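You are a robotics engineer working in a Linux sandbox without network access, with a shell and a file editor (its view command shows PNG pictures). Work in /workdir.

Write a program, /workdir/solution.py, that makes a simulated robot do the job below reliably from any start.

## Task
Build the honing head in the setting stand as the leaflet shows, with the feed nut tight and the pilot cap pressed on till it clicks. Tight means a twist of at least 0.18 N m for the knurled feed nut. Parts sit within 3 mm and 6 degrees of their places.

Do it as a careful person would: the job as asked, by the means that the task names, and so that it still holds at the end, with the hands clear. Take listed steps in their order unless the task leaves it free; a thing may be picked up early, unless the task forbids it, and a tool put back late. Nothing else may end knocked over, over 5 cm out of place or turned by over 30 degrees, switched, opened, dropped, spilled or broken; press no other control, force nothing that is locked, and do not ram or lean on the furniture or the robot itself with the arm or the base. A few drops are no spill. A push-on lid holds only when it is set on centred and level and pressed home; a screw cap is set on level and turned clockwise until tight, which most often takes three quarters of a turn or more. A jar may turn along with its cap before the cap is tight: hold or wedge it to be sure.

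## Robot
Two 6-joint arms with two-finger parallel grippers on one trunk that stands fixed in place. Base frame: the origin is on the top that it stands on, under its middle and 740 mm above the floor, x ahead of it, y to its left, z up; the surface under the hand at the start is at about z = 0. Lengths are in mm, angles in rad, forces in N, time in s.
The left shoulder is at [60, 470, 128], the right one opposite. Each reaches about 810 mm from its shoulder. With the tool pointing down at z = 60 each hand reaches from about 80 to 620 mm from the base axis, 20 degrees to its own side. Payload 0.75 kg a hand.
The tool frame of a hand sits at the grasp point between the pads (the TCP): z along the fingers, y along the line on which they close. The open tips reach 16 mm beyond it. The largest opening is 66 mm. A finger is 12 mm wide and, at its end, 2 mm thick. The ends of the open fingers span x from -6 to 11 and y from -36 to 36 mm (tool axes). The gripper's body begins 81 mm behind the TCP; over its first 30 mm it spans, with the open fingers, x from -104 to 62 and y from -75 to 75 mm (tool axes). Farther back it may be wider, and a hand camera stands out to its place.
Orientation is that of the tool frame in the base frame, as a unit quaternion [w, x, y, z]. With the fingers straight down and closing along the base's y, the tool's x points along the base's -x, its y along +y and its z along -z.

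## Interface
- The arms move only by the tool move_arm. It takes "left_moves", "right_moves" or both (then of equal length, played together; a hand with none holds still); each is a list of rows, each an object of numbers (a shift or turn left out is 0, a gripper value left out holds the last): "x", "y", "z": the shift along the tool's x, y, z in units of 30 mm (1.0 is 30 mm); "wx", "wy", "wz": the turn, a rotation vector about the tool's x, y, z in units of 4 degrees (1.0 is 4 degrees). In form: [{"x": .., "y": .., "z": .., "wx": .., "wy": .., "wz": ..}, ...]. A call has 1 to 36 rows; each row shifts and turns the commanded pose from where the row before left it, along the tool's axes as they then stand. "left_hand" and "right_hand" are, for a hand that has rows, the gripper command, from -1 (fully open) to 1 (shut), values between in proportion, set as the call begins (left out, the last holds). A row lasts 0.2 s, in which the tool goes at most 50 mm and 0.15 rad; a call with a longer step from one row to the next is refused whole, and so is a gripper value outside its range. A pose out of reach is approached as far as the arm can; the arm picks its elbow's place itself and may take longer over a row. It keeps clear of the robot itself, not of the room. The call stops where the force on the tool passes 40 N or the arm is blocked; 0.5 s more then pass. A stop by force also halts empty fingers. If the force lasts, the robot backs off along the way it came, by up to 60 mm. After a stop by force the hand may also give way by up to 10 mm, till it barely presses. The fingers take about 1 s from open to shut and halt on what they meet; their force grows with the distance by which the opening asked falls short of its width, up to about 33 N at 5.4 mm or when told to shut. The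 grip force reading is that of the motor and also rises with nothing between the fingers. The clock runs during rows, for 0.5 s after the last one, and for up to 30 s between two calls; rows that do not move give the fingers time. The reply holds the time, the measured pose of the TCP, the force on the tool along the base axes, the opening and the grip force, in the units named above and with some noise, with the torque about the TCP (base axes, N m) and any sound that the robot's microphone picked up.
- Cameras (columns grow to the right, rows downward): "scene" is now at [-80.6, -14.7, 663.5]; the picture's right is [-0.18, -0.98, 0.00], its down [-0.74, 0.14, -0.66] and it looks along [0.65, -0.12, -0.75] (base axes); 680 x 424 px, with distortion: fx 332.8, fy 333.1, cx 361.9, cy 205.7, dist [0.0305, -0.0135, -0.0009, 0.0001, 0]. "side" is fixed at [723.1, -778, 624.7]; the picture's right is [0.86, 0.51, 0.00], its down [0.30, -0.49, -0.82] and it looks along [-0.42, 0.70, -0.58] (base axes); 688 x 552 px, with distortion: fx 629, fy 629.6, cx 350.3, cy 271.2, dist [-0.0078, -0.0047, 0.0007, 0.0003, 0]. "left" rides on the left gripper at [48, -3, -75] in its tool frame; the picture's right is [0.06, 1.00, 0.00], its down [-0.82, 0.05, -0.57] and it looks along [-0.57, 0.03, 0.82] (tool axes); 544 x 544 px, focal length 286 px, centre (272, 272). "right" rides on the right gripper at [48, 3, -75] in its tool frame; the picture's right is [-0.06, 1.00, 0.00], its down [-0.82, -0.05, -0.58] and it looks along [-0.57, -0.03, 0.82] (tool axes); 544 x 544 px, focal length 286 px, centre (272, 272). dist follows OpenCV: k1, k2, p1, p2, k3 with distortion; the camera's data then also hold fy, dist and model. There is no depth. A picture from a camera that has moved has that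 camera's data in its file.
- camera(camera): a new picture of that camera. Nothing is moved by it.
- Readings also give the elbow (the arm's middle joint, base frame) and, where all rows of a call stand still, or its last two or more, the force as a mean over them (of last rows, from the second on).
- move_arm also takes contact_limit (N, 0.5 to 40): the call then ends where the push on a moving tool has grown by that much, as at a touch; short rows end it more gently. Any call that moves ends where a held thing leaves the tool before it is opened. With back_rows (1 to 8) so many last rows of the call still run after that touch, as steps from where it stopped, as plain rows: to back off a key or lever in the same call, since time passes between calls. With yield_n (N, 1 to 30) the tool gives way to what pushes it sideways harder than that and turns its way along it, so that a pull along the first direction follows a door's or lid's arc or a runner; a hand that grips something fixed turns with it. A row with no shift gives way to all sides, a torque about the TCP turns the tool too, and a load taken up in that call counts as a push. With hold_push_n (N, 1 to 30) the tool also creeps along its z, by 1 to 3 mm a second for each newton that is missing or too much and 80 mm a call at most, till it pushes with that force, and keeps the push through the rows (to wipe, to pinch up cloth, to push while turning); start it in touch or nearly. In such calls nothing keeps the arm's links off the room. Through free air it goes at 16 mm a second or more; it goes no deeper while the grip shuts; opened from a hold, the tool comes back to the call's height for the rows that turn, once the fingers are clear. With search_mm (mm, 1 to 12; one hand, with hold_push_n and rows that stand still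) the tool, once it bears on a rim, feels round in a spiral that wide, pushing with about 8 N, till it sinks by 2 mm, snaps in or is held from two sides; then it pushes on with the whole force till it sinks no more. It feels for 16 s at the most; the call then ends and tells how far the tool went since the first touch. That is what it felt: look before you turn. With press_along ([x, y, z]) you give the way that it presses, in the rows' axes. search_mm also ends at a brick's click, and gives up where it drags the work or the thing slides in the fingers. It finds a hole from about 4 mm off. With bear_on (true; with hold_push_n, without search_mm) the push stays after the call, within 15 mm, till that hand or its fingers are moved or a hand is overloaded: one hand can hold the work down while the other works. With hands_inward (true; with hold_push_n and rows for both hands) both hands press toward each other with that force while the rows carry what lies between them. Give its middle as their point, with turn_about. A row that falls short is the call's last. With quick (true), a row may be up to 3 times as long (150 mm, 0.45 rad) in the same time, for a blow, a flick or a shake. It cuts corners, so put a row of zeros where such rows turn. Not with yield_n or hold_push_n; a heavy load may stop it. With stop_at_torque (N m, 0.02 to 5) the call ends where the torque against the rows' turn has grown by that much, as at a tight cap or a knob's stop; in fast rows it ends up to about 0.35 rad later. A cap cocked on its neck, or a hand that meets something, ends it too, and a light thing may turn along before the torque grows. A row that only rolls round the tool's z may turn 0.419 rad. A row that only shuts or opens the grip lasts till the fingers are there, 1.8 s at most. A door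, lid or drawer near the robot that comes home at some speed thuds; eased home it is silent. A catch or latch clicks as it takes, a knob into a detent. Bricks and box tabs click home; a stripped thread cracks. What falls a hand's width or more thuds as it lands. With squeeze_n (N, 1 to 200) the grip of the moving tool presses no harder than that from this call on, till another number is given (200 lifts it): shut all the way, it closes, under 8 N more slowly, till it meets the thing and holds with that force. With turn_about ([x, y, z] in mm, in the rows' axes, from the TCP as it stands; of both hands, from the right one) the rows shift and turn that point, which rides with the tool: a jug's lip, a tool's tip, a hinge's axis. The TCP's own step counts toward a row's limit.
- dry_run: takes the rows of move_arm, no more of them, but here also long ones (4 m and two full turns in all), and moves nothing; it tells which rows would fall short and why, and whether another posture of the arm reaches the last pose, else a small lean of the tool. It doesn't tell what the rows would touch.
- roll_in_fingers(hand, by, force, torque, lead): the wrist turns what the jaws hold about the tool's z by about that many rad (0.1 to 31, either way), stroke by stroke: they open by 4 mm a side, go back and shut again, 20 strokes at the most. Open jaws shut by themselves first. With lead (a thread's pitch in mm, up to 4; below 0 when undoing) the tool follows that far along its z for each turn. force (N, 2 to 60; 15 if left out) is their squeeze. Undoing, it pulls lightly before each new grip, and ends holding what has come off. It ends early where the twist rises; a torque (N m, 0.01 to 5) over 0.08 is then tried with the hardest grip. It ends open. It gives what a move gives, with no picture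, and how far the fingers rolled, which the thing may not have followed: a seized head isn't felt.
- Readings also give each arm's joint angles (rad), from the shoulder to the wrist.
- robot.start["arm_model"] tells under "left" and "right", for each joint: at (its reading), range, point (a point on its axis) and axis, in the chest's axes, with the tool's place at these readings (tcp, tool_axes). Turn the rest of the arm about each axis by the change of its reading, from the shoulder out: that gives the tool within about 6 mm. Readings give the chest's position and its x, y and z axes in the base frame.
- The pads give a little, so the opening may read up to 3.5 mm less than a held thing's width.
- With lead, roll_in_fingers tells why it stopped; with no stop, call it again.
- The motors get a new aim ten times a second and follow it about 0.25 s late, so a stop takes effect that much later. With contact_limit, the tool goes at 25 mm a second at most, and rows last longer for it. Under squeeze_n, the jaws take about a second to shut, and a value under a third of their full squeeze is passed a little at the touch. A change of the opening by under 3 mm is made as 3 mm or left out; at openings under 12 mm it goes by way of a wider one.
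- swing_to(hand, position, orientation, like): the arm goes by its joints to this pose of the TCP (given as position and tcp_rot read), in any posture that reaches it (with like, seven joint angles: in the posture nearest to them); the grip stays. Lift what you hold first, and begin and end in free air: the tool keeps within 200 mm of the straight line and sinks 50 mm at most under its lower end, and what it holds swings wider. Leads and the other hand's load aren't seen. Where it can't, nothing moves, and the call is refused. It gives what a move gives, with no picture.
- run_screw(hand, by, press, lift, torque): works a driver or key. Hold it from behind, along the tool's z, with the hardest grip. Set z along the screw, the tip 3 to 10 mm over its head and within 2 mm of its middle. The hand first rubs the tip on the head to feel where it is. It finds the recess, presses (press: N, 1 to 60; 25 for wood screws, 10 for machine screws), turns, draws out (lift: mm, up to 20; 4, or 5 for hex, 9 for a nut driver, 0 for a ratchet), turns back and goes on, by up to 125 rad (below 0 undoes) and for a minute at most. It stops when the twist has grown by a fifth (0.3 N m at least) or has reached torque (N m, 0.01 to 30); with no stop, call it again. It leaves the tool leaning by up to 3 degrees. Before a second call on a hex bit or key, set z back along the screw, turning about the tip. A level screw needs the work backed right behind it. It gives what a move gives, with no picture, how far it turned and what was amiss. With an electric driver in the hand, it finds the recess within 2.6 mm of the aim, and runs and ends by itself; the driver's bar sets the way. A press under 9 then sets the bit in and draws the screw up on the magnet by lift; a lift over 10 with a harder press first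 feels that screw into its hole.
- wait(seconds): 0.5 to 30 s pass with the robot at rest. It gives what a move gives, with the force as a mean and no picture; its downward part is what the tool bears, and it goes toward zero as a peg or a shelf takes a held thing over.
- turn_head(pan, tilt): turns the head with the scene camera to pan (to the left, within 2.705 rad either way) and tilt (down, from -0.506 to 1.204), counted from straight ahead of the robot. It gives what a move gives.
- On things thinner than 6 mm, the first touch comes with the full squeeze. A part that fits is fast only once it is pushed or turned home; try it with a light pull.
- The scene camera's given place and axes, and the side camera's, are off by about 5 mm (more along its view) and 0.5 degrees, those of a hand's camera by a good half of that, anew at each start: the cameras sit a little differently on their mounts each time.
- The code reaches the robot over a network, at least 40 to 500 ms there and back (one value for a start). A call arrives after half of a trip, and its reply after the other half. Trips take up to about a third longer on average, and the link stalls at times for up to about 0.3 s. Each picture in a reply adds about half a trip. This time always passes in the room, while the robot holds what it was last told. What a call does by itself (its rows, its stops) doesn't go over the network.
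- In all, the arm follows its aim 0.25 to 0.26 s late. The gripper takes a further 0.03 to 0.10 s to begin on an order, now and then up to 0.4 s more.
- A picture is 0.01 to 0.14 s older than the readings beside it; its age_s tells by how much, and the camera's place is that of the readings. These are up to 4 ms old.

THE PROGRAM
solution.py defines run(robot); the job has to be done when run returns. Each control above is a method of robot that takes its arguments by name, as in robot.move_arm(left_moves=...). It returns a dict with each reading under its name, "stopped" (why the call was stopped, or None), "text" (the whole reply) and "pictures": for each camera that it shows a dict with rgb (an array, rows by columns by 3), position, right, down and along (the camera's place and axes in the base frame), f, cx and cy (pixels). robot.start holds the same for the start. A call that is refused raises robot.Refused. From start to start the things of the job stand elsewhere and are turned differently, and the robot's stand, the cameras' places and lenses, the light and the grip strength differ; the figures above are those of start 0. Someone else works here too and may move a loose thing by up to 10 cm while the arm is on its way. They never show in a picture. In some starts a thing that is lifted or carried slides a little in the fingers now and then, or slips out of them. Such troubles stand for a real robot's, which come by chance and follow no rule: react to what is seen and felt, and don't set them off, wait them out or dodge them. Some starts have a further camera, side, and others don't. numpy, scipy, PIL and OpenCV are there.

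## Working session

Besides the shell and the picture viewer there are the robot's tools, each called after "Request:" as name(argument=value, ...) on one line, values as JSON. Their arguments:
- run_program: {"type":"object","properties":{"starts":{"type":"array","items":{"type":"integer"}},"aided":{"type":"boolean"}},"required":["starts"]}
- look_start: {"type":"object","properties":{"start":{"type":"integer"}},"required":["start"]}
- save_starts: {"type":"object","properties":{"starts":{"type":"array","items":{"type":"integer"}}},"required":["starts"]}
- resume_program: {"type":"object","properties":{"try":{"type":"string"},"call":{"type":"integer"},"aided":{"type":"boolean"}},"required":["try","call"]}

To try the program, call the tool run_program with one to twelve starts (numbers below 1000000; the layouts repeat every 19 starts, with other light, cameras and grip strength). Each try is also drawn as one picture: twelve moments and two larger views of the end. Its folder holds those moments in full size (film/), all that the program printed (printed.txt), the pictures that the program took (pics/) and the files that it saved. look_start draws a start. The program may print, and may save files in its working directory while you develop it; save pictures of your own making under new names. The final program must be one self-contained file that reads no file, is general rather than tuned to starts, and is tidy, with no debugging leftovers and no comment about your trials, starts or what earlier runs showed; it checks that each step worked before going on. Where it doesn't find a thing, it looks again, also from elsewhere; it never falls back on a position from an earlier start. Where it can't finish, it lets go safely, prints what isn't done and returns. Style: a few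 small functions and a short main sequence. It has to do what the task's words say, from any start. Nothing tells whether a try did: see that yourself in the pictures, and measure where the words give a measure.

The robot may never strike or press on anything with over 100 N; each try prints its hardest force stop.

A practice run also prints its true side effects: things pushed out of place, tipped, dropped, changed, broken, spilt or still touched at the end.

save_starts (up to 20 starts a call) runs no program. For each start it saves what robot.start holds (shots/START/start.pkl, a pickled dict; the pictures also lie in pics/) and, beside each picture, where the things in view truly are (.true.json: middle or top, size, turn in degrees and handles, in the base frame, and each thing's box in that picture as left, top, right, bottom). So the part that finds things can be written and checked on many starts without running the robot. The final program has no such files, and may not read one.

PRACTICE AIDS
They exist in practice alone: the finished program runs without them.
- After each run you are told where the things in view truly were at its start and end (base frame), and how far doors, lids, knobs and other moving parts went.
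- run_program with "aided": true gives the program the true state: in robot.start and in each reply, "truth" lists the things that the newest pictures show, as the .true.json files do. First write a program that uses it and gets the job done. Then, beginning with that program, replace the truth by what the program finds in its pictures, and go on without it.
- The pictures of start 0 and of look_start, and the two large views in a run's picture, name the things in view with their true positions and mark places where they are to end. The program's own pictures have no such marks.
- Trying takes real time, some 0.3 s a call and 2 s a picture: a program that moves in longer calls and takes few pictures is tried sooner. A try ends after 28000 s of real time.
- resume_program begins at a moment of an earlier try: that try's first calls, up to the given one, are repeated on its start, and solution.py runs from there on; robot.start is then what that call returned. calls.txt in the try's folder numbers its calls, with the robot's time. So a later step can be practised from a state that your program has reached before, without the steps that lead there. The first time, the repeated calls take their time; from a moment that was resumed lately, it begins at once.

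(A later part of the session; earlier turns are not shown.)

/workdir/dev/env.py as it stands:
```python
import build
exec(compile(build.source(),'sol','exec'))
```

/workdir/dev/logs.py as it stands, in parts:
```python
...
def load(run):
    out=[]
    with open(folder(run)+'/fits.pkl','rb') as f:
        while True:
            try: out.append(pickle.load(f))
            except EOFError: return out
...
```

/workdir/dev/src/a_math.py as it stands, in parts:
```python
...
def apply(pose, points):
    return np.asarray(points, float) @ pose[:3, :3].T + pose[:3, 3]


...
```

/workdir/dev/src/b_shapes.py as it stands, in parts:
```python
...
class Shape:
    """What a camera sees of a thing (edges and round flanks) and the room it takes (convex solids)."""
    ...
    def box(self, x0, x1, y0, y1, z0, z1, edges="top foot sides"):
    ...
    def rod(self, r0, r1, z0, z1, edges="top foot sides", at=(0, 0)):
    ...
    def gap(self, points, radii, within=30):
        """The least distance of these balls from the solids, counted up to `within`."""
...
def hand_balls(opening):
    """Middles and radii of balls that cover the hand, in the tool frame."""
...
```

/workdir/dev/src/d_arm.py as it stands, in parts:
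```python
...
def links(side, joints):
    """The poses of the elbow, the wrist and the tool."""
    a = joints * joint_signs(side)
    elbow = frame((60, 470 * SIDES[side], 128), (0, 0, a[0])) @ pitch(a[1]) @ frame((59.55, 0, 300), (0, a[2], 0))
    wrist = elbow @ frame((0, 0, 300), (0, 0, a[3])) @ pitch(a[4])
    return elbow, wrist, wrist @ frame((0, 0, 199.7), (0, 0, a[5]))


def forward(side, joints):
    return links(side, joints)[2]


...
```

Request:
run_program(starts=[21,22,25,26,27,28,31,34,37,19], aided=true)

```text
start 21: the program ran to its end; ended at 41 s after 122 calls; force stops 0; side effects: none; picture: runs/023_start21/film.png
truly, at the start (base frame, mm): head body middle [126.0, 300.0, 78.0], turned -11.0 degrees; honing stone middle [190.0, 265.0, 37.0], turned -180.0 degrees; honing stone middle [190.0, 215.0, 37.0], turned -180.0 degrees; honing stone middle [190.0, 165.0, 37.0], turned -180.0 degrees; honing stone middle [190.0, 115.0, 37.0], turned -180.0 degrees; expander cone middle [78.0, -70.0, 25.0], turned -31.0 degrees; retaining cup middle [188.0, -344.0, 8.0], turned -163.0 degrees; feed spring middle [225.0, -166.0, 9.0], turned 53.0 degrees; thrust washer middle [300.0, -350.0, 21.0], turned -90.0 degrees; knurled feed nut middle [357.0, -281.0, 7.0], turned -20.0 degrees; pilot cap middle [4.0, -237.0, 9.0], turned 8.0 degrees; leaflet middle [528.0, -55.0, 133.0], turned -85.0 degrees
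truly, at the end (base frame, mm): head body middle [126.0, 300.0, 78.0], turned -11.0 degrees; honing stone middle [190.0, 265.0, 37.0], turned -180.0 degrees; honing stone middle [190.0, 215.0, 37.0], turned -180.0 degrees; honing stone middle [190.0, 165.0, 37.0], turned -180.0 degrees; honing stone middle [190.0, 115.0, 37.0], turned -180.0 degrees; expander cone middle [78.0, -70.0, 25.0], turned -31.0 degrees; retaining cup middle [188.0, -344.0, 8.0], turned -163.0 degrees; feed spring middle [225.0, -166.0, 9.0], turned 53.0 degrees; thrust washer middle [300.0, -350.0, 21.0], turned -90.0 degrees; knurled feed nut middle [357.0, -281.0, 7.0], turned -20.0 degrees; pilot cap middle [4.0, -237.0, 9.0], turned 8.0 degrees

start 22: the program ran to its end; ended at 52 s after 122 calls; force stops 0; side effects: none; picture: runs/023_start22/film.png
truly, at the start (base frame, mm): head body middle [315.0, 79.0, 78.0], turned -14.0 degrees; honing stone middle [240.0, 165.0, 37.0], turned 180.0 degrees; honing stone middle [240.0, 115.0, 37.0], turned 180.0 degrees; honing stone middle [240.0, 65.0, 37.0], turned 180.0 degrees; honing stone middle [240.0, 15.0, 37.0], turned 180.0 degrees; expander cone middle [198.0, -90.0, 25.0], turned 9.0 degrees; retaining cup middle [309.0, -52.0, 8.0], turned 174.0 degrees; feed spring middle [185.0, -411.0, 9.0], turned 163.0 degrees; thrust washer middle [350.0, -450.0, 21.0], turned -90.0 degrees; knurled feed nut middle [192.0, -148.0, 7.0], turned 176.0 degrees; pilot cap middle [285.0, -461.0, 9.0], turned 17.0 degrees; leaflet middle [554.0, -249.0, 133.0], turned -91.0 degrees
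truly, at the end (base frame, mm): head body middle [315.0, 79.0, 78.0], turned -14.0 degrees; honing stone middle [240.0, 165.0, 37.0], turned 180.0 degrees; honing stone middle [240.0, 115.0, 37.0], turned 180.0 degrees; honing stone middle [240.0, 65.0, 37.0], turned 180.0 degrees; honing stone middle [240.0, 15.0, 37.0], turned 180.0 degrees; expander cone middle [198.0, -90.0, 25.0], turned 9.0 degrees; retaining cup middle [309.0, -52.0, 8.0], turned 174.0 degrees; feed spring middle [185.0, -411.0, 9.0], turned 163.0 degrees; thrust washer middle [350.0, -450.0, 21.0], turned -90.0 degrees; knurled feed nut middle [192.0, -148.0, 7.0], turned 176.0 degrees; pilot cap middle [285.0, -461.0, 9.0], turned 17.0 degrees; leaflet middle [554.0, -249.0, 133.0], turned -91.0 degrees

start 25: the program ran to its end; ended at 28 s after 122 calls; force stops 0; side effects: none; picture: runs/023_start25/film.png
truly, at the start (base frame, mm): head body middle [200.0, 167.0, 78.0], turned 166.0 degrees; honing stone middle [290.0, 215.0, 37.0], turned 180.0 degrees; honing stone middle [290.0, 165.0, 37.0], turned 180.0 degrees; honing stone middle [290.0, 115.0, 37.0], turned 180.0 degrees; honing stone middle [290.0, 65.0, 37.0], turned 180.0 degrees; expander cone middle [361.0, -22.0, 25.0], turned 8.0 degrees; retaining cup middle [325.0, -194.0, 8.0], turned 35.0 degrees; feed spring middle [469.0, -240.0, 9.0], turned -51.0 degrees; thrust washer middle [400.0, -400.0, 21.0], turned -90.0 degrees; knurled feed nut middle [256.0, -269.0, 7.0], turned -27.0 degrees; pilot cap middle [349.0, -487.0, 9.0], turned 98.0 degrees; leaflet middle [639.0, 19.0, 133.0], turned -96.0 degrees
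truly, at the end (base frame, mm): head body middle [200.0, 167.0, 78.0], turned 166.0 degrees; honing stone middle [290.0, 215.0, 37.0], turned 180.0 degrees; honing stone middle [290.0, 165.0, 37.0], turned 180.0 degrees; honing stone middle [290.0, 115.0, 37.0], turned 180.0 degrees; honing stone middle [290.0, 65.0, 37.0], turned 180.0 degrees; expander cone middle [361.0, -22.0, 25.0], turned 8.0 degrees; retaining cup middle [325.0, -194.0, 8.0], turned 35.0 degrees; feed spring middle [469.0, -240.0, 9.0], turned -51.0 degrees; thrust washer middle [400.0, -400.0, 21.0], turned -90.0 degrees; knurled feed nut middle [256.0, -269.0, 7.0], turned -27.0 degrees; pilot cap middle [349.0, -487.0, 9.0], turned 98.0 degrees

start 26: the program ran to its end; ended at 21 s after 122 calls; force stops 0; side effects: none; picture: runs/023_start26/film.png
truly, at the start (base frame, mm): head body middle [242.0, 136.0, 78.0], turned -26.0 degrees; honing stone middle [340.0, 215.0, 37.0], turned -180.0 degrees; honing stone middle [340.0, 165.0, 37.0], turned -180.0 degrees; honing stone middle [340.0, 115.0, 37.0], turned -180.0 degrees; honing stone middle [340.0, 65.0, 37.0], turned -180.0 degrees; expander cone middle [304.0, -224.0, 25.0], turned 0.0 degrees; retaining cup middle [168.0, -127.0, 8.0], turned 48.0 degrees; feed spring middle [383.0, -8.0, 9.0], turned -107.0 degrees; thrust washer middle [450.0, -400.0, 21.0], turned -90.0 degrees; knurled feed nut middle [165.0, -362.0, 7.0], turned 88.0 degrees; pilot cap middle [486.0, -132.0, 9.0], turned -171.0 degrees; leaflet middle [678.0, 21.0, 133.0], turned -92.0 degrees
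truly, at the end (base frame, mm): head body middle [242.0, 136.0, 78.0], turned -26.0 degrees; honing stone middle [340.0, 215.0, 37.0], turned -180.0 degrees; honing stone middle [340.0, 165.0, 37.0], turned -180.0 degrees; honing stone middle [340.0, 115.0, 37.0], turned -180.0 degrees; honing stone middle [340.0, 65.0, 37.0], turned -180.0 degrees; expander cone middle [304.0, -224.0, 25.0], turned 0.0 degrees; retaining cup middle [168.0, -127.0, 8.0], turned 48.0 degrees; feed spring middle [383.0, -8.0, 9.0], turned -107.0 degrees; thrust washer middle [450.0, -400.0, 21.0], turned -90.0 degrees; knurled feed nut middle [165.0, -362.0, 7.0], turned 88.0 degrees; pilot cap middle [486.0, -132.0, 9.0], turned -171.0 degrees

start 27: the program ran to its end; ended at 22 s after 122 calls; force stops 0; side effects: none; picture: runs/023_start27/film.png
truly, at the start (base frame, mm): head body middle [131.0, 72.0, 78.0], turned 38.0 degrees; honing stone middle [190.0, 265.0, 37.0], turned -180.0 degrees; honing stone middle [190.0, 215.0, 37.0], turned -180.0 degrees; honing stone middle [190.0, 165.0, 37.0], turned -180.0 degrees; honing stone middle [190.0, 115.0, 37.0], turned -180.0 degrees; expander cone middle [292.0, -113.0, 25.0], turned -63.0 degrees; retaining cup middle [89.0, -117.0, 8.0], turned 64.0 degrees; feed spring middle [78.0, -188.0, 9.0], turned 51.0 degrees; thrust washer middle [300.0, -350.0, 21.0], turned -90.0 degrees; knurled feed nut middle [-11.0, -86.0, 7.0], turned 140.0 degrees; pilot cap middle [381.0, -220.0, 9.0], turned 58.0 degrees; leaflet middle [537.0, 3.0, 133.0], turned -97.0 degrees
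truly, at the end (base frame, mm): head body middle [131.0, 72.0, 78.0], turned 38.0 degrees; honing stone middle [190.0, 265.0, 37.0], turned -180.0 degrees; honing stone middle [190.0, 215.0, 37.0], turned -180.0 degrees; honing stone middle [190.0, 165.0, 37.0], turned -180.0 degrees; honing stone middle [190.0, 115.0, 37.0], turned -180.0 degrees; expander cone middle [292.0, -113.0, 25.0], turned -63.0 degrees; retaining cup middle [89.0, -117.0, 8.0], turned 64.0 degrees; feed spring middle [78.0, -188.0, 9.0], turned 51.0 degrees; thrust washer middle [300.0, -350.0, 21.0], turned -90.0 degrees; knurled feed nut middle [-11.0, -86.0, 7.0], turned 140.0 degrees; pilot cap middle [381.0, -220.0, 9.0], turned 58.0 degrees

start 28: the program ran to its end; ended at 37 s after 122 calls; force stops 0; side effects: none; picture: runs/023_start28/film.png
truly, at the start (base frame, mm): head body middle [278.0, -75.0, 78.0], turned -53.0 degrees; honing stone middle [340.0, 215.0, 37.0], turned 180.0 degrees; honing stone middle [340.0, 165.0, 37.0], turned 180.0 degrees; honing stone middle [340.0, 115.0, 37.0], turned 180.0 degrees; honing stone middle [340.0, 65.0, 37.0], turned 180.0 degrees; expander cone middle [336.0, -444.0, 25.0], turned 16.0 degrees; retaining cup middle [451.0, -70.0, 8.0], turned 14.0 degrees; feed spring middle [288.0, -148.0, 9.0], turned -79.0 degrees; thrust washer middle [450.0, -400.0, 21.0], turned -90.0 degrees; knurled feed nut middle [510.0, -255.0, 7.0], turned -22.0 degrees; pilot cap middle [280.0, -418.0, 9.0], turned 64.0 degrees; leaflet middle [666.0, -153.0, 133.0], turned -89.0 degrees
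truly, at the end (base frame, mm): head body middle [278.0, -75.0, 78.0], turned -53.0 degrees; honing stone middle [340.0, 215.0, 37.0], turned 180.0 degrees; honing stone middle [340.0, 165.0, 37.0], turned 180.0 degrees; honing stone middle [340.0, 115.0, 37.0], turned 180.0 degrees; honing stone middle [340.0, 65.0, 37.0], turned 180.0 degrees; expander cone middle [336.0, -444.0, 25.0], turned 16.0 degrees; retaining cup middle [451.0, -70.0, 8.0], turned 14.0 degrees; feed spring middle [288.0, -148.0, 9.0], turned -79.0 degrees; thrust washer middle [450.0, -400.0, 21.0], turned -90.0 degrees; knurled feed nut middle [510.0, -255.0, 7.0], turned -22.0 degrees; pilot cap middle [280.0, -418.0, 9.0], turned 64.0 degrees

start 31: the program ran to its end; ended at 23 s after 122 calls; force stops 0; side effects: none; picture: runs/023_start31/film.png
truly, at the start (base frame, mm): head body middle [58.0, 144.0, 78.0], turned 57.0 degrees; honing stone middle [240.0, 215.0, 37.0], turned 180.0 degrees; honing stone middle [240.0, 165.0, 37.0], turned 180.0 degrees; honing stone middle [240.0, 115.0, 37.0], turned 180.0 degrees; honing stone middle [240.0, 65.0, 37.0], turned 180.0 degrees; expander cone middle [432.0, -122.0, 25.0], turned 4.0 degrees; retaining cup middle [66.0, -274.0, 8.0], turned 7.0 degrees; feed spring middle [324.0, -206.0, 9.0], turned -47.0 degrees; thrust washer middle [348.0, -345.0, 17.0], turned -85.0 degrees; knurled feed nut middle [429.0, -251.0, 7.0], turned -113.0 degrees; pilot cap middle [233.0, -255.0, 9.0], turned 16.0 degrees; leaflet middle [612.0, -5.0, 133.0], turned -89.0 degrees
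truly, at the end (base frame, mm): head body middle [58.0, 144.0, 78.0], turned 57.0 degrees; honing stone middle [240.0, 215.0, 37.0], turned 180.0 degrees; honing stone middle [240.0, 165.0, 37.0], turned 180.0 degrees; honing stone middle [240.0, 115.0, 37.0], turned 180.0 degrees; honing stone middle [240.0, 65.0, 37.0], turned 180.0 degrees; expander cone middle [432.0, -122.0, 25.0], turned 4.0 degrees; retaining cup middle [66.0, -274.0, 8.0], turned 7.0 degrees; feed spring middle [324.0, -206.0, 9.0], turned -47.0 degrees; thrust washer middle [348.0, -345.0, 17.0], turned -85.0 degrees; knurled feed nut middle [429.0, -251.0, 7.0], turned -113.0 degrees; pilot cap middle [233.0, -255.0, 9.0], turned 16.0 degrees

start 34: the program ran to its end; ended at 62 s after 122 calls; force stops 0; side effects: none; picture: runs/023_start34/film.png
truly, at the start (base frame, mm): head body middle [245.0, -125.0, 78.0], turned 54.0 degrees; honing stone middle [190.0, 265.0, 37.0], turned -180.0 degrees; honing stone middle [190.0, 215.0, 37.0], turned -180.0 degrees; honing stone middle [190.0, 165.0, 37.0], turned -180.0 degrees; honing stone middle [190.0, 115.0, 37.0], turned -180.0 degrees; expander cone middle [152.0, -78.0, 25.0], turned -40.0 degrees; retaining cup middle [525.0, -250.0, 8.0], turned 140.0 degrees; feed spring middle [178.0, -363.0, 9.0], turned 124.0 degrees; thrust washer middle [296.0, -328.0, 9.0], turned -89.0 degrees; knurled feed nut middle [427.0, -192.0, 7.0], turned -93.0 degrees; pilot cap middle [306.0, -149.0, 9.0], turned 71.0 degrees; leaflet middle [457.0, 78.0, 133.0], turned -83.0 degrees
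truly, at the end (base frame, mm): head body middle [245.0, -125.0, 78.0], turned 54.0 degrees; honing stone middle [190.0, 265.0, 37.0], turned -180.0 degrees; honing stone middle [190.0, 215.0, 37.0], turned -180.0 degrees; honing stone middle [190.0, 165.0, 37.0], turned -180.0 degrees; honing stone middle [190.0, 115.0, 37.0], turned -180.0 degrees; expander cone middle [152.0, -78.0, 25.0], turned -40.0 degrees; retaining cup middle [525.0, -250.0, 8.0], turned 140.0 degrees; feed spring middle [178.0, -363.0, 9.0], turned 124.0 degrees; thrust washer middle [296.0, -328.0, 9.0], turned -89.0 degrees; knurled feed nut middle [427.0, -192.0, 7.0], turned -93.0 degrees; pilot cap middle [306.0, -149.0, 9.0], turned 71.0 degrees

start 37: the program ran to its end; ended at 18 s after 122 calls; force stops 0; side effects: none; picture: runs/023_start37/film.png
truly, at the start (base frame, mm): head body middle [285.0, -12.0, 78.0], turned -89.0 degrees; honing stone middle [190.0, 265.0, 37.0], turned 180.0 degrees; honing stone middle [190.0, 215.0, 37.0], turned 180.0 degrees; honing stone middle [190.0, 165.0, 37.0], turned 180.0 degrees; honing stone middle [190.0, 115.0, 37.0], turned 180.0 degrees; expander cone middle [260.0, 46.0, 25.0], turned -66.0 degrees; retaining cup middle [66.0, -165.0, 8.0], turned -43.0 degrees; feed spring middle [325.0, -137.0, 9.0], turned 24.0 degrees; thrust washer middle [300.0, -350.0, 21.0], turned -90.0 degrees; knurled feed nut middle [348.0, -52.0, 7.0], turned 9.0 degrees; pilot cap middle [220.0, -285.0, 9.0], turned -96.0 degrees; leaflet middle [540.0, -47.0, 133.0], turned -92.0 degrees
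truly, at the end (base frame, mm): head body middle [285.0, -12.0, 78.0], turned -89.0 degrees; honing stone middle [190.0, 265.0, 37.0], turned 180.0 degrees; honing stone middle [190.0, 215.0, 37.0], turned 180.0 degrees; honing stone middle [190.0, 165.0, 37.0], turned 180.0 degrees; honing stone middle [190.0, 115.0, 37.0], turned 180.0 degrees; expander cone middle [260.0, 46.0, 25.0], turned -66.0 degrees; retaining cup middle [66.0, -165.0, 8.0], turned -43.0 degrees; feed spring middle [325.0, -137.0, 9.0], turned 24.0 degrees; thrust washer middle [300.0, -350.0, 21.0], turned -90.0 degrees; knurled feed nut middle [348.0, -52.0, 7.0], turned 9.0 degrees; pilot cap middle [220.0, -285.0, 9.0], turned -96.0 degrees

start 19: the program ran to its end; ended at 34 s after 122 calls; force stops 0; side effects: none; picture: runs/023_start19/film.png
truly, at the start (base frame, mm): head body middle [505.0, 241.0, 78.0], turned 127.0 degrees; honing stone middle [340.0, 215.0, 37.0], turned 180.0 degrees; honing stone middle [340.0, 165.0, 37.0], turned 180.0 degrees; honing stone middle [340.0, 115.0, 37.0], turned 180.0 degrees; honing stone middle [340.0, 65.0, 37.0], turned 180.0 degrees; expander cone middle [523.0, -49.0, 25.0], turned -18.0 degrees; retaining cup middle [201.0, -192.0, 8.0], turned 164.0 degrees; feed spring middle [207.0, -298.0, 9.0], turned 45.0 degrees; thrust washer middle [450.0, -400.0, 21.0], turned -90.0 degrees; knurled feed nut middle [275.0, -502.0, 7.0], turned 81.0 degrees; pilot cap middle [533.0, -90.0, 9.0], turned 147.0 degrees; leaflet middle [688.0, -166.0, 133.0], turned -96.0 degrees
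truly, at the end (base frame, mm): head body middle [505.0, 241.0, 78.0], turned 127.0 degrees; honing stone middle [340.0, 215.0, 37.0], turned 180.0 degrees; honing stone middle [340.0, 165.0, 37.0], turned 180.0 degrees; honing stone middle [340.0, 115.0, 37.0], turned 180.0 degrees; honing stone middle [340.0, 65.0, 37.0], turned 180.0 degrees; expander cone middle [523.0, -49.0, 25.0], turned -18.0 degrees; retaining cup middle [201.0, -192.0, 8.0], turned 164.0 degrees; feed spring middle [207.0, -298.0, 9.0], turned 45.0 degrees; thrust washer middle [450.0, -400.0, 21.0], turned -90.0 degrees; knurled feed nut middle [275.0, -502.0, 7.0], turned 81.0 degrees; pilot cap middle [533.0, -90.0, 9.0], turned 147.0 degrees
```

```bash
cd /workdir/dev; cat > d1.py <<'E'
from logs import *
import re,collections
R=[x for f in glob.glob('/workdir/runs/023_*/dry.pkl') for x in pickle.load(open(f,'rb'))]
print(len(R)); 
for x in R[:5]: print(round(x[3]),repr(x[4][:400]),x[5])
c=collections.Counter(re.sub(r'[\d.]+','#',m)[:70] for x in R for m in re.findall(r'row \d+: [^;]*',x[4])); print(c)
E
OMP_NUM_THREADS=1 python3 d1.py
```

```text
1100
40 'every row is in reach' {'stopped': None, 'every row is in reach': ''}
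14 'every row is in reach' {'stopped': None, 'every row is in reach': ''}
46 'every row is in reach' {'stopped': None, 'every row is in reach': ''}
34 'every row is in reach' {'stopped': None, 'every row is in reach': ''}
36 'every row is in reach' {'stopped': None, 'every row is in reach': ''}
Counter({"row #: the arm would meet the robot's body": 126})
```

```bash
cd /workdir/dev; cat > d1.py <<'E'
from logs import *
import re,collections
R=[x for f in glob.glob('/workdir/runs/023_*/dry.pkl') for x in pickle.load(open(f,'rb'))]
bad=[x for x in R if 'every row' not in x[4]]
print(len(bad)); print(bad[0][4]); print(bad[5][4])
for lo in range(-15,70,5):
    S=[x for x in R if lo<=x[3]<lo+5]; print(lo,len(S),sum('every row' not in x[4] for x in S))
for x in sorted(bad,key=lambda x:-x[3])[:28]:
    e,w,t=links(x[0],x[2]); print(x[0],round(x[3]),t[:3,3].round(),t[:3,2].round(1),w[:3,3].round(),x[2],re.findall(r'short by [^)]*',x[4])[:1],re.findall(r'rows? [\d, -]+',x[4])[:1])
E
OMP_NUM_THREADS=1 python3 d1.py
```

```text
126
right hand would fall short: row 8 (row 8: the arm would meet the robot's body; short by 89.0 mm and 0.175 rad; another posture of the arm reaches the last pose)
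left hand would fall short: row 8 (row 8: the arm would meet the robot's body; short by 40.0 mm and 0.07 rad; another posture of the arm reaches the last pose)
-15 52 14
-10 54 21
-5 63 18
0 80 18
5 77 16
10 59 8
15 82 9
20 82 8
25 70 6
30 62 1
35 72 2
40 57 0
45 66 1
50 69 1
55 65 1
60 52 2
65 38 0
right 62 [-178. -113.  102.] [ 0.8  0.2 -0.6] [-339. -152.  212.] [ 2.47  0.67  1.29 -0.75  1.84  2.28] ['short by 25.0 mm and 0.052 rad; another posture of the arm reaches the last pose'] ['row 6, 7, 8 ']
right 61 [-183. -173.   77.] [ 0.  -0.1 -1. ] [-189. -157.  276.] [2.24 0.24 1.78 0.03 1.2  0.34] ['short by 82.0 mm and 0.192 rad; another posture of the arm reaches the last pose'] ['row 7, 8 ']
left 59 [-164.  124.   88.] [ 0.5 -0.1 -0.8] [-268.  151.  256.] [ 2.37  0.44  1.53 -0.48  1.49  2.23] ['short by 103.0 mm and 0.122 rad; another posture of the arm reaches the last pose'] ['row 7, 8 ']
right 52 [-166. -141.   70.] [ 0.7  0.1 -0.7] [-305. -157.  212.] [ 2.43  0.58  1.46 -0.54  1.68  2.42] ['short by 13.0 mm and 0.017 rad; another posture of the arm reaches the last pose'] ['row 6, 7, 8 ']
right 46 [-168. -156.  131.] [ 0.4 -0.3 -0.9] [-250. -106.  306.] [ 2.28  0.46  1.34 -0.16  1.83  2.82] ['short by 42.0 mm and 0.07 rad; another posture of the arm reaches the last pose'] ['row 7, 8 ']
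right 40 [-141. -198.   72.] [ 0.2 -0.4 -0.9] [-175. -115.  250.] [2.16 0.35 1.7  0.09 1.55 0.17] ['short by 71.0 mm and 0.192 rad; another posture of the arm reaches the last pose'] ['row 7, 8 ']
right 38 [-140. -101.   88.] [ 0.6  0.3 -0.7] [-269. -155.  231.] [ 2.38  0.47  1.58 -0.7   1.49  2.19] ['short by 100.0 mm and 0.175 rad; another posture of the arm reaches the last pose'] ['row 7, 8 ']
left 31 [-184.  123.  149.] [ 0.  0. -1.] [-192.  116.  349.] [ 2.19  0.28  1.47 -0.01  1.45 -0.25] ['short by 92.0 mm and 0.262 rad; another posture of the arm reaches the last pose'] ['row 7, 8 ']
right 30 [ -23. -363.   59.] [ 0.8 -0.2 -0.6] [-179. -324.  178.] [ 2.59  0.13  2.36 -0.24  1.56  2.96] ['short by 17.0 mm and 0.105 rad; no clear posture reaches the last pose from here; it does with the tool turned by [-0.157, 0.035, -0.209] rad about the base axes'] ['row 8 ']
left 29 [-155.   74.  169.] [ 0.4 -0.3 -0.9] [-235.  131.  343.] [ 2.29  0.33  1.41 -0.52  1.48 -1.4 ] ['short by 19.0 mm and 0.087 rad; another posture of the arm reaches the last pose'] ['row 6, 7, 8 ']
left 28 [-153.  142.   44.] [ 0.8  0.1 -0.6] [-318.  122.  155.] [ 2.4   0.77  1.31 -0.53  1.9   2.58] ['short by 34.0 mm and 0.07 rad; another posture of the arm reaches the last pose'] ['row 6, 7, 8 ']
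right 27 [-132. -105.  213.] [ 0.3  0.1 -0.9] [-192. -129.  402.] [ 2.21  0.22  1.37 -0.32  1.63  1.82] ['short by 6.0 mm and 0.0 rad; another posture of the arm reaches the last pose'] ['row 7, 8 ']
left 26 [-188.   72.  118.] [ 0. -0. -1.] [-189.   77.  318.] [ 2.14  0.4   1.38 -0.02  1.34 -2.29] ['short by 96.0 mm and 0.471 rad; another posture of the arm reaches the last pose'] ['row 7, 8 ']
right 25 [ -64. -518.   51.] [ 0.3  0.4 -0.8] [-131. -604.  219.] [-2.53 -0.12  2.48 -0.16  1.34 -0.21] ['short by 55.0 mm and 0.227 rad; no clear posture reaches the last pose from here'] ['row 8 ']
left 25 [-140.   63.  236.] [ 0.  -0.9 -0.5] [-148.  237.  332.] [ 2.3  -0.1   2.01 -1.19  0.72  1.52] ['short by 136.0 mm and 0.349 rad; another posture of the arm reaches the last pose'] ['row 8 ']
right 24 [-176.  -42.  120.] [ 0.1  0.5 -0.9] [-204. -139.  292.] [ 2.25  0.29  1.64 -0.54  0.96  1.22] ['short by 112.0 mm and 0.192 rad; another posture of the arm reaches the last pose'] ['row 7, 8 ']
right 24 [-154. -127.   39.] [ 0.4  0.2 -0.9] [-227. -158.  222.] [ 2.31  0.4   1.74 -0.42  1.19 -1.03] ['short by 48.0 mm and 0.227 rad; another posture of the arm reaches the last pose'] ['row 6, 7, 8 ']
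left 23 [-113.  159.   46.] [ 0.6  0.4 -0.7] [-229.   85.  191.] [ 2.22  0.61  1.48 -0.25  1.77  2.82] ['short by 58.0 mm and 0.122 rad; another posture of the arm reaches the last pose'] ['row 7, 8 ']
left 22 [-169.   96.  135.] [ 0. -0. -1.] [-179.   97.  334.] [ 2.14  0.31  1.46 -0.05  1.38  1.97] ['short by 68.0 mm and 0.017 rad; another posture of the arm reaches the last pose'] ['row 7, 8 ']
left 21 [-160.  192.   38.] [ 0.   0.3 -1. ] [-162.  139.  230.] [2.16 0.31 1.84 0.15 1.22 0.48] ['short by 62.0 mm and 0.122 rad; another posture of the arm reaches the last pose'] ['row 7, 8 ']
left 21 [-110.   72.   70.] [ 0.4 -0.7 -0.6] [-191.  203.  198.] [ 2.33  0.29  2.01 -1.14  0.96  2.07] ['short by 14.0 mm and 0.035 rad; another posture of the arm reaches the last pose'] ['row 7, 8 ']
right 21 [-154.  -99.   90.] [ 0.2 -0.  -1. ] [-198.  -93.  285.] [ 2.17  0.4   1.49 -0.17  1.4   2.34] ['short by 71.0 mm and 0.035 rad; another posture of the arm reaches the last pose'] ['row 7, 8 ']
right 18 [-144. -127.   36.] [ 0.6  0.3 -0.7] [-269. -189.  178.] [ 2.44  0.5   1.73 -0.72  1.35  2.3 ] ['short by 7.0 mm and 0.017 rad; another posture of the arm reaches the last pose'] ['row 6, 7, 8 ']
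left 17 [-159.   65.  200.] [ 0.4 -0.4 -0.8] [-241.  142.  365.] [ 2.31  0.31  1.37 -0.6   1.48  1.62] ['short by 77.0 mm and 0.105 rad; another posture of the arm reaches the last pose'] ['row 7, 8 ']
right 17 [-135. -151.  207.] [ 0.2 -0.4 -0.9] [-179.  -76.  386.] [2.12 0.36 1.22 0.01 2.02 0.02] ['short by 42.0 mm and 0.122 rad; another posture of the arm reaches the last pose'] ['row 7, 8 ']
right 17 [-172. -116.   83.] [-0.2 -0.  -1. ] [-127. -107.  277.] [2.05 0.26 1.73 0.25 1.09 1.74] ['short by 65.0 mm and 0.035 rad; another posture of the arm reaches the last pose'] ['row 7, 8 ']
left 16 [-190.   26.   35.] [ 0.1 -0.  -1. ] [-202.   27.  234.] [ 2.11  0.66  1.24 -0.06  1.28 -1.09] ['short by 108.0 mm and 0.332 rad; another posture of the arm reaches the last pose'] ['row 7, 8 ']
left 16 [-146.   97.   99.] [ 0.2  0.  -1. ] [-191.   93.  293.] [ 2.16  0.38  1.5  -0.18  1.41 -0.85] ['short by 10.0 mm and 0.035 rad; another posture of the arm reaches the last pose'] ['row 6, 7, 8 ']
```

```bash
cd /workdir/dev; cat > d1.py <<'E'
from logs import *
import re,collections
R=[x for f in glob.glob('/workdir/runs/023_*/dry.pkl') for x in pickle.load(open(f,'rb'))]
post=Shape(10).box(-110,25,-25,25,70,700,""); foot=Shape(10).rod(50,50,0,70,"")
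plate=Shape(10).rod(104,104,0,12,"",(60,470)).rod(104,104,0,12,"",(60,-470)); col=Shape(10).rod(72,72,12,170,"",(60,470)).rod(72,72,12,170,"",(60,-470))
def gaps(side,j):
    e,w,t=links(side,j); p,r=hand_balls(66); p=np.vstack([apply(t,p),np.linspace(e[:3,3],w[:3,3],8)]); r=np.r_[r,[42]*8]
    return np.array([s.gap(p,r,100) for s in (post,foot,plate,col)])
G=[]
for x in R:
    t=forward(x[0],x[2])
    if t[0,3]<-40 or abs(x[2][0])>2: continue
    path=min(gaps(x[0],q).min() for q in np.linspace(x[1],x[2],9)[4:-1]); g=gaps(x[0],x[2])
    if path<min(g.min(),25): continue
    G.append((g.argmin(),g.min(),'every' not in x[4],x,g))
for k,name in enumerate(('post','foot','plate','col')):
    print(name,[(lo,sum(b for a,g,b,*_ in G if a==k and lo<=g<lo+8),sum(1 for a,g,b,*_ in G if a==k and lo<=g<lo+8)) for lo in range(-16,48,8)])
for a,g,b,x,gs in sorted(G,key=lambda r:-r[1]):
    if b and g>2:
        e,w,t=links(x[0],x[2]); print(x[0],gs.round(),t[:3,3].round(),t[:3,2].round(1),w[:3,3].round(),x[2],re.findall(r'short by [^;]*',x[4])[:1])
E
OMP_NUM_THREADS=1 python3 d1.py; sed -n 290,297p ../runs/022_start4/log.txt | cut -c1-150;  sed -n 416,423p ../runs/022_start4/log.txt | cut -c1-150
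```

```text
post [(-16, 2, 29), (-8, 2, 39), (0, 0, 33), (8, 0, 21), (16, 0, 45), (24, 0, 35), (32, 0, 35), (40, 0, 38)]
foot [(-16, 1, 1), (-8, 1, 2), (0, 0, 4), (8, 0, 6), (16, 0, 6), (24, 0, 3), (32, 0, 7), (40, 0, 7)]
plate [(-16, 0, 0), (-8, 1, 1), (0, 4, 4), (8, 2, 2), (16, 0, 0), (24, 0, 2), (32, 0, 9), (40, 0, 6)]
col [(-16, 4, 11), (-8, 7, 13), (0, 4, 18), (8, 6, 26), (16, 0, 23), (24, 0, 22), (32, 0, 32), (40, 0, 26)]
left [100. 100. 100.  16.] [ 80. 445. 204.] [-0.4 -0.3 -0.9] [160. 511. 375.] [-0.39 -0.88  2.41  0.18  2.12 -2.78] ['short by 3.0 mm and 0.035 rad']
left [100. 100.  41.  16.] [-20. 343.  71.] [-0.1  0.2 -1. ] [  3. 298. 264.] [ 1.89 -0.43  2.57  0.2   1.19 -2.43] ['short by 19.0 mm and 0.175 rad']
right [100. 100.  36.  16.] [ 165. -373.   66.] [-0.3  0.1 -0.9] [ 234. -395.  252.] [ 0.41 -0.37  2.57  0.25  1.23 -2.54] ['short by 24.0 mm and 0.192 rad']
left [100. 100.  17.  15.] [101. 326.  43.] [-0.5 -0.  -0.8] [207. 336. 212.] [ 0.74 -0.2   2.61  0.44  1.18  0.57] ['short by 25.0 mm and 0.052 rad']
left [100. 100.  14.  18.] [196. 396.  31.] [-0.3 -0.4 -0.9] [259. 471. 205.] [-0.01 -0.18  2.62  0.43  1.1   0.59] ['short by 22.0 mm and 0.087 rad']
left [100. 100.  20.  10.] [186. 499.  51.] [-0.4  0.3 -0.9] [274. 442. 221.] [ 0.13 -0.18  2.54 -0.24  1.3   2.82] ['short by 19.0 mm and 0.157 rad']
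left [100. 100.  10.  40.] [197. 528.  23.] [-0.2 -0.5 -0.9] [227. 625. 195.] [-0.75 -0.06  2.53  0.28  1.15  0.34] ['short by 7.0 mm and 0.035 rad']
right [100. 100.  55.   9.] [ 174. -499.   84.] [-0.5 -0.5 -0.7] [ 276. -392.  218.] [ 0.35 -0.13  2.5  -0.34  1.55  2.83] ['short by 30.0 mm and 0.279 rad']
left [100. 100.   5.  16.] [ 34. 344.  32.] [-0.4  0.4 -0.9] [107. 273. 204.] [ 1.34 -0.16  2.61  0.3   1.17  0.38] ['short by 32.0 mm and 0.07 rad']
left [100. 100.  50.   4.] [227. 380.  24.] [ 0.3 -0.1 -0.9] [167. 406. 213.] [ 0.54 -0.51  2.83 -0.09  0.49  0.19] ['short by 9.0 mm and 0.017 rad']
right [100. 100.  42.   3.] [   7. -286.   22.] [-0.2  0.2 -1. ] [  48. -322.  214.] [ 1.65 -0.4   2.76  0.35  0.6   2.1 ] ['short by 4.0 mm and 0.0 rad']
left [100. 100.   3.  15.] [-10. 345.  23.] [-0.3  0.4 -0.9] [ 54. 273. 198.] [ 1.6  -0.16  2.63  0.39  1.08  0.5 ] ['short by 44.0 mm and 0.105 rad']
left [100. 100.   3.  17.] [189. 453.  33.] [-0.4 -0.4 -0.8] [263. 538. 198.] [-0.33 -0.11  2.58  0.31  1.22 -2.8 ] ['short by 31.0 mm and 0.227 rad']
   grip 30.80 31.00 0.10
   travel right 4 0 [ 1.72 -0.46  2.49  0.    1.37 -0.02]
   fit #41 cone 0.60 84 [-0.37 -0.39  0.28] [-0.03  0.01 -0.02]
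   TRUTH cone [([49.0, -351.0, 25.0], -1.0, 0)]
   glide [-1.7   0.72  0.92] [-1.5, 0.3, 2.0]
   glide [0.33 0.74 0.1 ] [-1.6, 1.2, 2.6]
   >> 192 move_arm right hand out of reach, approached as far as the arm can: row 2 (row 2: the arm would meet the robot's body; short by 5.0 mm and 0
   glide [0.18 2.01 4.69] [-0.9, 1.4, 2.5]
seated? cup 0.57 187 [-0.39  0.25  0.23]
   TRUTH cup [([220.0, -50.0, 108.0], -143.0, 0)]
== cup | call 273 t 456.00 cpu 27.62 MB 181
   travel right 29 2 [ 0.15 -0.45  1.7   0.    1.75  0.15]
   >> 274 move_arm right hand out of reach, approached as far as the arm can: row 20 (row 20: the arm can't take that pose from this posture; short by
   travel right 15 0 [ 1.15 -0.22  2.2   0.27  0.77 -0.48]
   >> 276 move_arm right hand out of reach, approached as far as the arm can: row 1 (row 1: the arm can't take that pose from this posture; short by 2
   travel right 7 0 [1.31 0.18 1.61 0.03 1.36 0.34]
```

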